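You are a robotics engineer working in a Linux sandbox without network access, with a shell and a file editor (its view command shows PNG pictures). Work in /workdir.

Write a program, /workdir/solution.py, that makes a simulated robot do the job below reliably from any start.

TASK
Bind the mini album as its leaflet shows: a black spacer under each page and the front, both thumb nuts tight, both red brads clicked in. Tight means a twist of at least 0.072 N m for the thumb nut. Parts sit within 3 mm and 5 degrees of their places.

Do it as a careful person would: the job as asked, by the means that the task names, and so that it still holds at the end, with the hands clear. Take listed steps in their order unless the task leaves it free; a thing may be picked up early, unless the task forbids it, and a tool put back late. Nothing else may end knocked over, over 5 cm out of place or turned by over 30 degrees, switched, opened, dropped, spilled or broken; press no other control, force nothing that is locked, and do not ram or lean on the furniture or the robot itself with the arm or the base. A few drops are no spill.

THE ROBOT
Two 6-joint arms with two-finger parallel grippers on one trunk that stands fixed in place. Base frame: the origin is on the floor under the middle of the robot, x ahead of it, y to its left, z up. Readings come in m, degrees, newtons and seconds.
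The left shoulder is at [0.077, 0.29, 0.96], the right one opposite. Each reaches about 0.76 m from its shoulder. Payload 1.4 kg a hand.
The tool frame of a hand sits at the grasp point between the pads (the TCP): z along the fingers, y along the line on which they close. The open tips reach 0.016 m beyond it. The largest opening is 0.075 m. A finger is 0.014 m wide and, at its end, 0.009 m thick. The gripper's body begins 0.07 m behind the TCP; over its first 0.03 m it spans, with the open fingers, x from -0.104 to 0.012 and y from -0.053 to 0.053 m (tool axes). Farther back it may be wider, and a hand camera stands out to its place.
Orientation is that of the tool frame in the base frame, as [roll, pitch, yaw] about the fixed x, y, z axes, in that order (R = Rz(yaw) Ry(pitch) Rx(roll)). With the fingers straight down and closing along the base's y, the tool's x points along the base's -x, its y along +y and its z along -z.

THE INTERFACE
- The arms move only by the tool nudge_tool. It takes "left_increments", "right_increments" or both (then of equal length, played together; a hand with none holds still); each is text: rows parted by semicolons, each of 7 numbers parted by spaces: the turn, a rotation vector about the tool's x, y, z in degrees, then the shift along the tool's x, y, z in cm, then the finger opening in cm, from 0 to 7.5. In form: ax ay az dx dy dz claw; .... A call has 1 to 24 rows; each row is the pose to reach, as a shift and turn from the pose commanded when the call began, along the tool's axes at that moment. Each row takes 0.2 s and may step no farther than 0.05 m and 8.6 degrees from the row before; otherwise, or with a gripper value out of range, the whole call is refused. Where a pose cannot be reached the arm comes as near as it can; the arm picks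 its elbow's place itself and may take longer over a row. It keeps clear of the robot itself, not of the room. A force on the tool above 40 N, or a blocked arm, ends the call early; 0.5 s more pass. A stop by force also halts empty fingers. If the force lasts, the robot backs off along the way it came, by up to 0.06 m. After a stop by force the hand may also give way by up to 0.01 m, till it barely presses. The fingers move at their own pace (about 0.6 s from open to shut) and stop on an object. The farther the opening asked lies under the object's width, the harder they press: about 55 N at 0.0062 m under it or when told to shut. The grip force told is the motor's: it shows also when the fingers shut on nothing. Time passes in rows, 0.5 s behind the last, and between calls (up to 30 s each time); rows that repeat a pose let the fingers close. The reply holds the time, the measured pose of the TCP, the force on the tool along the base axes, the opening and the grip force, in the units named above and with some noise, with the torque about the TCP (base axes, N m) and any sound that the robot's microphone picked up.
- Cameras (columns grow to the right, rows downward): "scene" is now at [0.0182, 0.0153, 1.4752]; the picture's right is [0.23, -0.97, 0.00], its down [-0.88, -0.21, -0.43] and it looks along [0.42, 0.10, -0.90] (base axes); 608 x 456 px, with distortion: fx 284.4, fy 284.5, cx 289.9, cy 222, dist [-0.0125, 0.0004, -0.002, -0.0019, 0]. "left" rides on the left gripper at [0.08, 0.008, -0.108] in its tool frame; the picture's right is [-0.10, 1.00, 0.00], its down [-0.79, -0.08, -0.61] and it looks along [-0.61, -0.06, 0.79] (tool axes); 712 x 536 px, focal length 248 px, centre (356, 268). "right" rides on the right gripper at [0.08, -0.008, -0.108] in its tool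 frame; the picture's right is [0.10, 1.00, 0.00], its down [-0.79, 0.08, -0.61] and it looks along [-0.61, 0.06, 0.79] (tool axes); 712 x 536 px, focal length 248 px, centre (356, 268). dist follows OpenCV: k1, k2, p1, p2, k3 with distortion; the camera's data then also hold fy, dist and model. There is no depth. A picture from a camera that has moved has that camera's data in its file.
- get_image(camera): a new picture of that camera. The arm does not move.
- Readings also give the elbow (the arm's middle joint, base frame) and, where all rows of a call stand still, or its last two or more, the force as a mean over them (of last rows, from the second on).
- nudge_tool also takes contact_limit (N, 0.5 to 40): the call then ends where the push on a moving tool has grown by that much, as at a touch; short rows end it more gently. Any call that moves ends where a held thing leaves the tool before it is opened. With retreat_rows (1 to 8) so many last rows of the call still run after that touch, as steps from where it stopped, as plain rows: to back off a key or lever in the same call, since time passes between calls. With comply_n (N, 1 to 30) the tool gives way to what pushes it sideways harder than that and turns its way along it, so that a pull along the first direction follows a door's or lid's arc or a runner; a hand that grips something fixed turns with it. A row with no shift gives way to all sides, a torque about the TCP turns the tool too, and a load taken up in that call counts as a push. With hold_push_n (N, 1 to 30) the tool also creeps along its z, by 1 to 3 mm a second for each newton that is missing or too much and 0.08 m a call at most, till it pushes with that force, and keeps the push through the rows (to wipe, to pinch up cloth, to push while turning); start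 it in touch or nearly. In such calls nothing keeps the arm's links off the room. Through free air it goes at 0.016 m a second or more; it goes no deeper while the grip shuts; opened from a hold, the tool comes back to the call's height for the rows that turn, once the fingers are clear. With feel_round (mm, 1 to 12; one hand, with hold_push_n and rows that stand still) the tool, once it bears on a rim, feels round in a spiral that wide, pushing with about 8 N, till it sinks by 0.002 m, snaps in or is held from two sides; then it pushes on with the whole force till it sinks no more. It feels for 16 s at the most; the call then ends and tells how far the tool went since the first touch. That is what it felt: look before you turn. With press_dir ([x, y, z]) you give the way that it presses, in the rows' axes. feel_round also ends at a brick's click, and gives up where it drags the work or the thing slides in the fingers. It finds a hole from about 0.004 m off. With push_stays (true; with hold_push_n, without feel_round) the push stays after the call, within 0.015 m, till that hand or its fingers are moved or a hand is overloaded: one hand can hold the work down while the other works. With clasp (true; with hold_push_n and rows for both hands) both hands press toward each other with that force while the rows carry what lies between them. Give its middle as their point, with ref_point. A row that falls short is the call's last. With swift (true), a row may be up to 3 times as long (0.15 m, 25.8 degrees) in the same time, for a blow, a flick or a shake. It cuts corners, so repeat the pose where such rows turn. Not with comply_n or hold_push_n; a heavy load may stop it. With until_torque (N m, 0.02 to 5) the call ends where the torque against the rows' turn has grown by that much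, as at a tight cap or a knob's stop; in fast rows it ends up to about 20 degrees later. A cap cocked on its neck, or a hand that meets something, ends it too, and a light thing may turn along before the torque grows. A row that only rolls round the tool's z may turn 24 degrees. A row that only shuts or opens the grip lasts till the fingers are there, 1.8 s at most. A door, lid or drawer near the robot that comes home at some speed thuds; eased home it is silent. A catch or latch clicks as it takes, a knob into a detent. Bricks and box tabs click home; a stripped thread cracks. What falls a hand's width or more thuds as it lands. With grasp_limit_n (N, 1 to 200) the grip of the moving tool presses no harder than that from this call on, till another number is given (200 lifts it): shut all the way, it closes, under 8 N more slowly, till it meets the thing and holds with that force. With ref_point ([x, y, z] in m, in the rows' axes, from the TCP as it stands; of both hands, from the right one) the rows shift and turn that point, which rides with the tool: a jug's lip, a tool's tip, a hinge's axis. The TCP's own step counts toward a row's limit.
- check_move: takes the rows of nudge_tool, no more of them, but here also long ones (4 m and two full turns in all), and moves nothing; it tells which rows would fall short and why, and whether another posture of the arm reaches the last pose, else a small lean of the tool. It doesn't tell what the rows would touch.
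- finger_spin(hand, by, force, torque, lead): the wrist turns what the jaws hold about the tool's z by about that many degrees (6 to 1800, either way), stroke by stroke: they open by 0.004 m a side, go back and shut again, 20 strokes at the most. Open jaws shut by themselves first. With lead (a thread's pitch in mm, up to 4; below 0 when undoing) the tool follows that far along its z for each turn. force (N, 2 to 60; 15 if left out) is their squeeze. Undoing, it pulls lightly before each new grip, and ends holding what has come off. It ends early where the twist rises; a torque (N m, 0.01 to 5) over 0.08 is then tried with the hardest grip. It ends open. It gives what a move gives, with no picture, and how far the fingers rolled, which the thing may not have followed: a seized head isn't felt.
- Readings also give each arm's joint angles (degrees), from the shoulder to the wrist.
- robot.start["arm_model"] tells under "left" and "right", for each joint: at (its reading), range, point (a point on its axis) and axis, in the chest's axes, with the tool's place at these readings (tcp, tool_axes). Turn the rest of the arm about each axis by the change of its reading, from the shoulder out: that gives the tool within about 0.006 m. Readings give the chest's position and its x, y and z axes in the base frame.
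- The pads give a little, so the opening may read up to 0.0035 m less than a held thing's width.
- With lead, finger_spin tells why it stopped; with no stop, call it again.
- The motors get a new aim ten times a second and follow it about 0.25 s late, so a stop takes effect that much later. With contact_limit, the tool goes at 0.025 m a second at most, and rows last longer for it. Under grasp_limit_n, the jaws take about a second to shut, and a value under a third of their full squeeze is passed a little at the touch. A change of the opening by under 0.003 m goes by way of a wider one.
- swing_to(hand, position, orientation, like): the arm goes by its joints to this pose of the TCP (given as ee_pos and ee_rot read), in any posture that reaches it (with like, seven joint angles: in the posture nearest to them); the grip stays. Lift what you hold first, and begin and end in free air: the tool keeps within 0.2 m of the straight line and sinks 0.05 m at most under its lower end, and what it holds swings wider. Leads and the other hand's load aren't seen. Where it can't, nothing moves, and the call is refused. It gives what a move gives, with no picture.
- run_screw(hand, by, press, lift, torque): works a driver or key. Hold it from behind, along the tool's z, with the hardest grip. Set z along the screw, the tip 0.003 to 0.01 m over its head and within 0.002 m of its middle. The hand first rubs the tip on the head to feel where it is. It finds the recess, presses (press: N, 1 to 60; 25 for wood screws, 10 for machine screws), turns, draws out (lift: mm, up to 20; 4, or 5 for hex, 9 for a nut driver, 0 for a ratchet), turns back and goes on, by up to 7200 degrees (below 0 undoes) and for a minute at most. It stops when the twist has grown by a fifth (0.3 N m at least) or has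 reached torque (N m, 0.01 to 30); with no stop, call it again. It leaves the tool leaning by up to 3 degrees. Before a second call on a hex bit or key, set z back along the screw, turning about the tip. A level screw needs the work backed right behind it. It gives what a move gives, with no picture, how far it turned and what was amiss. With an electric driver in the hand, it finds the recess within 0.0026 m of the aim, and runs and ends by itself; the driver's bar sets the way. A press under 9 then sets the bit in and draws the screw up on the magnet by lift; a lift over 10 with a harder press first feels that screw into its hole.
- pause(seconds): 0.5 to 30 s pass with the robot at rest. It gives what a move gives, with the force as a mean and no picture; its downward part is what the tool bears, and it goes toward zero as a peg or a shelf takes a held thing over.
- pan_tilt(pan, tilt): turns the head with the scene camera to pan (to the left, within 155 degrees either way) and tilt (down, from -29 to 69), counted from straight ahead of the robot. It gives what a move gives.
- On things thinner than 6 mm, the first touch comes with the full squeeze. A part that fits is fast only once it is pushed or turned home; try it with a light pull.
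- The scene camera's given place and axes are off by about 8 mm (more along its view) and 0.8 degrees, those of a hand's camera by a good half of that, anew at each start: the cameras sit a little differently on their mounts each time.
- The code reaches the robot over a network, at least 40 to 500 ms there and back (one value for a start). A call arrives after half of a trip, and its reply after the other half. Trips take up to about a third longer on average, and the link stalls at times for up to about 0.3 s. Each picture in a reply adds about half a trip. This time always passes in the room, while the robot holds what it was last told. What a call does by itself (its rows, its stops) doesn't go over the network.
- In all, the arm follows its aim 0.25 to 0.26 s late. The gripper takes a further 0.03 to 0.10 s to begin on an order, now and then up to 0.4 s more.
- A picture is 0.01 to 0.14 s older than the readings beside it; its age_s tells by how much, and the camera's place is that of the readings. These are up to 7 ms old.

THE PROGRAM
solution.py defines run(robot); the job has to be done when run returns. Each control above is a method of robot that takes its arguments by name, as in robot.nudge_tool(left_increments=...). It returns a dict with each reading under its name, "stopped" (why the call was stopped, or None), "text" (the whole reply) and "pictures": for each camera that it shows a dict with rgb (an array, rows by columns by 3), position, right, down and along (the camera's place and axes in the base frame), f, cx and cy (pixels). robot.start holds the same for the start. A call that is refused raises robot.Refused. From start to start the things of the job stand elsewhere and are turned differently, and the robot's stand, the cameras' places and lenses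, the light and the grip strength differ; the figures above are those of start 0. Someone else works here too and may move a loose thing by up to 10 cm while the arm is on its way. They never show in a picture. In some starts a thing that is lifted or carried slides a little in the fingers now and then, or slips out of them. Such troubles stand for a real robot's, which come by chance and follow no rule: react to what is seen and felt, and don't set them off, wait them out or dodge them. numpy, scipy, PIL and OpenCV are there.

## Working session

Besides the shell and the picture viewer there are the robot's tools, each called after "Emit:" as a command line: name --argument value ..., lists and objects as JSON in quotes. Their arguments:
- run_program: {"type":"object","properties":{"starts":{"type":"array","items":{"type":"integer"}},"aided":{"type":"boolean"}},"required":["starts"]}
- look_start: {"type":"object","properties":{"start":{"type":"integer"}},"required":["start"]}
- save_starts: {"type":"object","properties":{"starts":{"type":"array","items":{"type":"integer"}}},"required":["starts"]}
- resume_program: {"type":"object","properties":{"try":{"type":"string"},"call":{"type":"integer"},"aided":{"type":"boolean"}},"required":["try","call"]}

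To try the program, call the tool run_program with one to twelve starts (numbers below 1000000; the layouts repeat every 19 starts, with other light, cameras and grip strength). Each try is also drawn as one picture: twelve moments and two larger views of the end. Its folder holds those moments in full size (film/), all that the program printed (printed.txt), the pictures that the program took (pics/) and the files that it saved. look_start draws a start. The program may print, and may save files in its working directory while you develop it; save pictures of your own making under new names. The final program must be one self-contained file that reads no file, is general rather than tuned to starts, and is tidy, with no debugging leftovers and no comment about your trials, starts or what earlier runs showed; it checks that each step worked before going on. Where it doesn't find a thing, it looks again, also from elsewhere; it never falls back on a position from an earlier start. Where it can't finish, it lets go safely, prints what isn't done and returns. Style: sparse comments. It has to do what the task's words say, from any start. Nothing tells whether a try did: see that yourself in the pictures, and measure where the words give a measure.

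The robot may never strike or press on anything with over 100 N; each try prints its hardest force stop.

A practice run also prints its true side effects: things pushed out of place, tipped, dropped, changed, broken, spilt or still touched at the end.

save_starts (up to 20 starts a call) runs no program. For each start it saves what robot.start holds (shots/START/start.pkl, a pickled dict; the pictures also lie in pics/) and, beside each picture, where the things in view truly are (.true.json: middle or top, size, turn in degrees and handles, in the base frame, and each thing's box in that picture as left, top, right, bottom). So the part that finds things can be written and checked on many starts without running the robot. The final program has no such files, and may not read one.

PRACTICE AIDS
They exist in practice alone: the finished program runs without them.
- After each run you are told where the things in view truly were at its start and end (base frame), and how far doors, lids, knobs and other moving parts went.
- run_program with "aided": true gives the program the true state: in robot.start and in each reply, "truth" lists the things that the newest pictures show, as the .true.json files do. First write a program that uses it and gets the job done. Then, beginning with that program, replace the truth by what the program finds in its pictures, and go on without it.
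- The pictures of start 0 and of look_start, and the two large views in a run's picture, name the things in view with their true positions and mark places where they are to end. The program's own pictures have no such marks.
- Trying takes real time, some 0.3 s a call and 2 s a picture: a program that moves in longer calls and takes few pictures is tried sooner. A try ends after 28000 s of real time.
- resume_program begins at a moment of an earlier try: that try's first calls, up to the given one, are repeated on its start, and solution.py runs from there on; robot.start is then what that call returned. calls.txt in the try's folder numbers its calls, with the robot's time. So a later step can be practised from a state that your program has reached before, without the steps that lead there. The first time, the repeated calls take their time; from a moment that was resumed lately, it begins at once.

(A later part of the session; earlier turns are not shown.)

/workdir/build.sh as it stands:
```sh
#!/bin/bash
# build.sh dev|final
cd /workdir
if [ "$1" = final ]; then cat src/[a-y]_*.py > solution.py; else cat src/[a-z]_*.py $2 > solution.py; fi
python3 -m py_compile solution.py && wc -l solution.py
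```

```bash
cd /workdir && ./build.sh final && python3 lint.py; cp solution.py final_v13.py; rm -rf src_v13; cp -r src src_v13; awk 'length>140' solution.py | wc -l; grep -n "pickle\|open(\|imwrite\|truth\|_S\[" solution.py; diff final_v12c.py solution.py | grep -c '^[<>]'; diff final_v12c.py solution.py | grep '^<' | cut -c1-170
```

```text
2156 solution.py
unused globals ['run']
unknown attrs {'seen', 'score'}
unused methods set() unused attrs set()
0
239
<     own = hue(COLOURS[shapes[0].colour])
<     along, across = np.moveaxis(hue(rgb) @ np.c_[own, own[::-1] * (1, -1)] / (own @ own), -1, 0)
<     like = np.clip((along - .4) / .3, 0, 1) * np.clip((.75 - abs(across)) / .3, 0, 1)
< def gauge(view, shapes, T):
<     """Measures a small thing's direction, and its distance by its size; also gives the share that has its hue."""
<     middle = apply(T, shapes[0].points).mean(0)
<     along = middle - view.camera[:3, 3]
<     frame = pose(middle)
<         self.turned, self.misses = 0.0, 0
<         for tilt in (0,) if self.upright else (0, 15, 20, 25, 30, 35, 40, 44, 47, 50, 52):
<             for aside in (REACH / DEG - 4,) if self.upright else (0, -20, 20):
<                 ahead = 3 * MM if tilt else 0
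<                 yield tilt * .5 + abs(aside) * .1, grip_pose(ahead, bearing + aside * DEG, tilt * DEG, self.clear)
<         """Whether the table, the album or the sheets over a fallen one leave the hand no room."""
<         if isinstance(part, Knob) or self.hanging(part):
<         sides = np.outer((-1, 1), (part.width / 2 / MM + 1, part.opening / 2 / MM + 3.5)).ravel()
<         tips = apply(above(hand, BITE), np.array([(x, y, TIP) for x in (-6, 0, 6) for y in sides]) * MM)
<             if part.T is not None and not part.name == name == 'brad':
<         shapes, count = (block_model(len(self.left(name))), 1) if name == 'brad' else (missing[0].shapes, len(missing))
<         if name == 'brad' and places:
<         for part, T in zip(missing * (name != 'brad'), sorted(places, key=lambda T: -T[0, 3])):
<         for arm in sorted(self.arms, key=lambda arm: norm(middle - arm.points[0, :2])):
<             arm = min(self.arms, key=lambda arm: norm(middle[:2, 3] - arm.points[0, :2]))
<             if norm(part.fell - album) < .15 and part.name == 'nut':
<                 self.scan(part, album, .09, True)
<         wary = isinstance(part, Sheet) and target is None       # a poor grip, shut all the way, would turn a sheet over
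<         on_album = apart(knob.T, self.album) < 60 * MM
<         if not on_album:
<         if found.score < .5 or share < .35:
<         knob.put(knob.T, 10 * MM, (.1 if knob.upright else 5) * MM)
<         for height, radius in ((45, 28), (18, 0), (7, 0))[knob.upright:]:
<             if not self.sight_knob(arm, knob, radius * MM):
<         if not knob.upright:
<         got = self.seize(arm, knob, hand())
<         goals = [level(place[:3, 3], turn * DEG) for turn in (0, 30, -30)]
<             way = self.plan(knob, moved(knob.T, (-short, 0, 0)), goals)
<         if knob.name == 'brad' and len(self.left('brad')) > 1:
<         label = self.album @ pose((.4 * nut.place[0], -7 * MM, self.height))
<             self.travel(arm, above(goal, 12 * MM) @ inv(arm.held))
<             self.check(arm, nut)
<             arm.go(above(goal, 3 * MM) @ inv(arm.held), 1.5 * MM)
<             self.check(arm, nut)
<             arm.press(goal @ inv(arm.held), 1, 6)
<             nut.put(level(np.r_[(arm.tool() @ arm.held)[:2, 3], label[2, 3]], 0), 2 * MM, .1 * MM)
<             self.let_go(arm, nut)
<             got = self.fetch(brad, seat)
```

Emit:
run_program --starts '[292,293,294,295]'

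```text
start 292: the program ran to its end; ended at 1203 s after 682 calls; force stops 0; side effects: none; picture: runs/041_start292/film.png
truly, at the start (base frame, m): spacer strip middle [0.422, 0.133, 0.76], turned 48.0 degrees; album page middle [0.257, 0.102, 0.761], turned -153.0 degrees; spacer strip middle [0.458, 0.102, 0.76], turned 48.0 degrees; album page middle [0.579, -0.232, 0.761], turned 46.0 degrees; spacer strip middle [0.493, 0.071, 0.76], turned 48.0 degrees; album page middle [0.514, -0.169, 0.761], turned 46.0 degrees; spacer strip middle [0.528, 0.04, 0.76], turned 48.0 degrees; album page middle [0.217, 0.183, 0.761], turned -153.0 degrees; spacer strip middle [0.563, 0.008, 0.76], turned 48.0 degrees; album front middle [0.339, 0.239, 0.759], turned -36.0 degrees; thumb nut middle [0.486, -0.093, 0.752], turned -125.0 degrees; berry brad middle [0.679, -0.069, 0.757], turned -114.0 degrees; thumb nut middle [0.608, -0.128, 0.752], turned -150.0 degrees; berry brad middle [0.724, -0.09, 0.757], turned -114.0 degrees; page rest middle [0.237, 0.142, 0.751], turned -63.0 degrees; album back middle [0.377, -0.026, 0.778], turned -45.0 degrees
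truly, at the end (base frame, m): album page middle [0.376, -0.026, 0.767], turned -45.0 degrees; album page middle [0.377, -0.027, 0.773], turned -45.0 degrees; spacer strip middle [0.391, -0.012, 0.774], turned -45.0 degrees; album page middle [0.377, -0.027, 0.779], turned -45.0 degrees; spacer strip middle [0.391, -0.011, 0.768], turned -45.0 degrees; album page middle [0.376, -0.026, 0.785], turned -45.0 degrees; album front middle [0.377, -0.027, 0.789], turned -45.0 degrees; thumb nut middle [0.42, -0.039, 0.797], turned -179.0 degrees; berry brad middle [0.333, -0.002, 0.793], turned -84.0 degrees; thumb nut middle [0.363, 0.017, 0.797], turned 158.0 degrees; berry brad middle [0.403, -0.07, 0.793], turned -113.0 degrees; red gift box right lid wing middle [0.205, 0.432, 0.746], turned to 0.0 degrees (shut 90.0, open 0.0); cover rest middle [0.339, 0.239, 0.751], turned 54.0 degrees; red gift box lid middle [0.14, 0.494, 0.746], turned to -0.0 degrees (shut 90.0, open 0.0); red gift box tuck flap middle [0.19, 0.543, 0.746], turned to -0.0 degrees (shut 90.0, open 0.0); page rest middle [0.237, 0.142, 0.751], turned -63.0 degrees
truly, parts that move: red gift box right lid wing turns from 90 (shut) to 0 (open) degrees: 0 at the start, 0 to 0 on the way, 0 at the end; red gift box right inner wall turns from 90 (shut) to 0 (open) degrees: 0 at the start, 0 to 0 on the way, 0 at the end; red gift box lid turns from 90 (shut) to 0 (open) degrees: -0 at the start, -0 to -0 on the way, -0 at the end; red gift box tuck flap turns from 90 (shut) to 0 (open) degrees: -0 at the start, -0 to -0 on the way, -0 at the end
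the right arm was stopped: stopped in row 7 (right hand): the held thing left the tool; the commanded pose is now the measured one
the right arm was stopped: stopped in row 6 (right hand): the held thing left the tool; the commanded pose is now the measured one
something is in the way of the fingers
The album is bound.

start 293: the program ran to its end; ended at 1163 s after 648 calls; force stops 0; side effects: none; picture: runs/041_start293/film.png
truly, at the start (base frame, m): spacer strip middle [0.428, 0.125, 0.76], turned 45.0 degrees; album page middle [0.272, 0.127, 0.761], turned -137.0 degrees; spacer strip middle [0.461, 0.092, 0.76], turned 45.0 degrees; album page middle [0.572, -0.208, 0.761], turned 45.0 degrees; spacer strip middle [0.495, 0.059, 0.76], turned 45.0 degrees; album page middle [0.509, -0.144, 0.761], turned 45.0 degrees; spacer strip middle [0.528, 0.026, 0.76], turned 45.0 degrees; album page middle [0.211, 0.193, 0.761], turned -137.0 degrees; spacer strip middle [0.561, -0.008, 0.76], turned 45.0 degrees; album front middle [0.36, 0.218, 0.759], turned -37.0 degrees; thumb nut middle [0.599, -0.069, 0.752], turned -115.0 degrees; berry brad middle [0.656, -0.053, 0.757], turned -129.0 degrees; thumb nut middle [0.664, -0.159, 0.752], turned -146.0 degrees; berry brad middle [0.694, -0.085, 0.757], turned -129.0 degrees; page rest middle [0.242, 0.16, 0.751], turned -47.0 degrees; cover rest middle [0.36, 0.218, 0.751], turned 53.0 degrees
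truly, at the end (base frame, m): spacer strip middle [0.391, -0.012, 0.786], turned -45.0 degrees; album page middle [0.377, -0.027, 0.767], turned -45.0 degrees; album page middle [0.377, -0.027, 0.773], turned -45.0 degrees; spacer strip middle [0.391, -0.012, 0.774], turned -45.0 degrees; album page middle [0.376, -0.026, 0.779], turned -45.0 degrees; spacer strip middle [0.391, -0.012, 0.768], turned -45.0 degrees; album page middle [0.376, -0.027, 0.785], turned -45.0 degrees; spacer strip middle [0.391, -0.012, 0.762], turned -45.0 degrees; album front middle [0.376, -0.027, 0.789], turned -45.0 degrees; thumb nut middle [0.42, -0.04, 0.797], turned -180.0 degrees; berry brad middle [0.332, -0.001, 0.793], turned -99.0 degrees; thumb nut middle [0.363, 0.016, 0.797], turned 169.0 degrees; berry brad middle [0.402, -0.071, 0.793], turned -159.0 degrees; red gift box right lid wing middle [0.205, 0.432, 0.746], turned to 0.0 degrees (shut 90.0, open 0.0); red gift box lid middle [0.14, 0.494, 0.746], turned to -0.0 degrees (shut 90.0, open 0.0); red gift box tuck flap middle [0.19, 0.543, 0.746], turned to -0.0 degrees (shut 90.0, open 0.0)
truly, parts that move: red gift box right lid wing turns from 90 (shut) to 0 (open) degrees: 0 at the start, 0 to 0 on the way, 0 at the end; red gift box right inner wall turns from 90 (shut) to 0 (open) degrees: 0 at the start, 0 to 0 on the way, 0 at the end; red gift box lid turns from 90 (shut) to 0 (open) degrees: -0 at the start, -0 to -0 on the way, -0 at the end; red gift box tuck flap turns from 90 (shut) to 0 (open) degrees: -0 at the start, -0 to -0 on the way, -0 at the end
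The album is bound.

start 294: the program ran to its end; ended at 1232 s after 614 calls; force stops 0; side effects: none; picture: runs/041_start294/film.png
truly, at the start (base frame, m): spacer strip middle [0.411, 0.162, 0.76], turned 44.0 degrees; album page middle [0.268, 0.123, 0.761], turned -140.0 degrees; spacer strip middle [0.444, 0.128, 0.76], turned 44.0 degrees; album page middle [0.563, -0.187, 0.761], turned 49.0 degrees; spacer strip middle [0.476, 0.094, 0.76], turned 44.0 degrees; album page middle [0.495, -0.128, 0.761], turned 49.0 degrees; spacer strip middle [0.509, 0.06, 0.76], turned 44.0 degrees; album page middle [0.21, 0.192, 0.761], turned -140.0 degrees; spacer strip middle [0.541, 0.026, 0.76], turned 44.0 degrees; album front middle [0.319, 0.286, 0.759], turned -37.0 degrees; thumb nut middle [0.596, -0.076, 0.752], turned -132.0 degrees; berry brad middle [0.637, -0.037, 0.757], turned -126.0 degrees; thumb nut middle [0.62, 0.024, 0.752], turned -111.0 degrees; berry brad middle [0.677, -0.067, 0.757], turned -126.0 degrees; page rest middle [0.239, 0.157, 0.751], turned -50.0 degrees; album back middle [0.377, -0.026, 0.778], turned -45.0 degrees
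truly, at the end (base frame, m): spacer strip middle [0.391, -0.012, 0.786], turned -45.0 degrees; album page middle [0.377, -0.027, 0.767], turned -45.0 degrees; spacer strip middle [0.391, -0.012, 0.78], turned -45.0 degrees; album page middle [0.376, -0.026, 0.773], turned -45.0 degrees; spacer strip middle [0.391, -0.012, 0.774], turned -45.0 degrees; album page middle [0.377, -0.026, 0.779], turned -45.0 degrees; spacer strip middle [0.391, -0.012, 0.768], turned -45.0 degrees; album page middle [0.376, -0.026, 0.785], turned -45.0 degrees; spacer strip middle [0.392, -0.012, 0.762], turned -45.0 degrees; album front middle [0.376, -0.026, 0.789], turned -45.0 degrees; thumb nut middle [0.419, -0.04, 0.797], turned 159.0 degrees; berry brad middle [0.332, -0.001, 0.793], turned -97.0 degrees; thumb nut middle [0.363, 0.017, 0.797], turned -155.0 degrees; berry brad middle [0.402, -0.07, 0.793], turned -97.0 degrees; red gift box right lid wing middle [0.205, 0.432, 0.746], turned to 0.0 degrees (shut 90.0, open 0.0); cover rest middle [0.319, 0.286, 0.751], turned 53.0 degrees
truly, parts that move: red gift box right lid wing turns from 90 (shut) to 0 (open) degrees: 0 at the start, 0 to 0 on the way, 0 at the end; red gift box right inner wall turns from 90 (shut) to 0 (open) degrees: 0 at the start, 0 to 0 on the way, 0 at the end; red gift box right wall top turns from 90 (shut) to 0 (open) degrees: -0 at the start, -0 to -0 on the way, -0 at the end; red gift box lid turns from 90 (shut) to 0 (open) degrees: -0 at the start, -0 to -0 on the way, -0 at the end; red gift box tuck flap turns from 90 (shut) to 0 (open) degrees: -0 at the start, -0 to -0 on the way, -0 at the end
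The album is bound.

start 295: the program ran to its end; ended at 1143 s after 616 calls; force stops 0; side effects: none; picture: runs/041_start295/film.png
truly, at the start (base frame, m): spacer strip middle [0.419, 0.139, 0.76], turned 46.0 degrees; album page middle [0.272, 0.095, 0.761], turned -131.0 degrees; spacer strip middle [0.453, 0.106, 0.76], turned 46.0 degrees; album page middle [0.58, -0.195, 0.761], turned 60.0 degrees; spacer strip middle [0.486, 0.074, 0.76], turned 46.0 degrees; album page middle [0.502, -0.15, 0.761], turned 60.0 degrees; spacer strip middle [0.52, 0.041, 0.76], turned 46.0 degrees; album page middle [0.205, 0.155, 0.761], turned -131.0 degrees; spacer strip middle [0.553, 0.008, 0.76], turned 46.0 degrees; album front middle [0.334, 0.24, 0.759], turned -71.0 degrees; thumb nut middle [0.572, -0.059, 0.752], turned -159.0 degrees; berry brad middle [0.611, -0.017, 0.757], turned -118.0 degrees; thumb nut middle [0.666, -0.131, 0.752], turned -109.0 degrees; berry brad middle [0.656, -0.04, 0.757], turned -118.0 degrees; page rest middle [0.238, 0.125, 0.751], turned -41.0 degrees; cover rest middle [0.334, 0.24, 0.751], turned 19.0 degrees
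truly, at the end (base frame, m): spacer strip middle [0.391, -0.011, 0.786], turned -45.0 degrees; album page middle [0.376, -0.026, 0.767], turned -45.0 degrees; spacer strip middle [0.39, -0.011, 0.78], turned -45.0 degrees; album page middle [0.377, -0.026, 0.773], turned -45.0 degrees; spacer strip middle [0.391, -0.012, 0.774], turned -45.0 degrees; album page middle [0.377, -0.026, 0.779], turned -45.0 degrees; spacer strip middle [0.391, -0.011, 0.768], turned -45.0 degrees; album page middle [0.377, -0.026, 0.785], turned -45.0 degrees; spacer strip middle [0.391, -0.012, 0.762], turned -45.0 degrees; album front middle [0.376, -0.026, 0.789], turned -45.0 degrees; thumb nut middle [0.419, -0.04, 0.797], turned 144.0 degrees; berry brad middle [0.332, -0.001, 0.793], turned -90.0 degrees; thumb nut middle [0.363, 0.017, 0.797], turned -162.0 degrees; berry brad middle [0.401, -0.07, 0.793], turned -86.0 degrees; red gift box right lid wing middle [0.205, 0.432, 0.746], turned to 0.0 degrees (shut 90.0, open 0.0); cover rest middle [0.334, 0.24, 0.751], turned 19.0 degrees
truly, parts that move: red gift box right lid wing turns from 90 (shut) to 0 (open) degrees: 0 at the start, 0 to 0 on the way, 0 at the end; red gift box right back ear turns from 90 (shut) to 0 (open) degrees: 0 at the start, 0 to 0 on the way, 0 at the end
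The album is bound.
```

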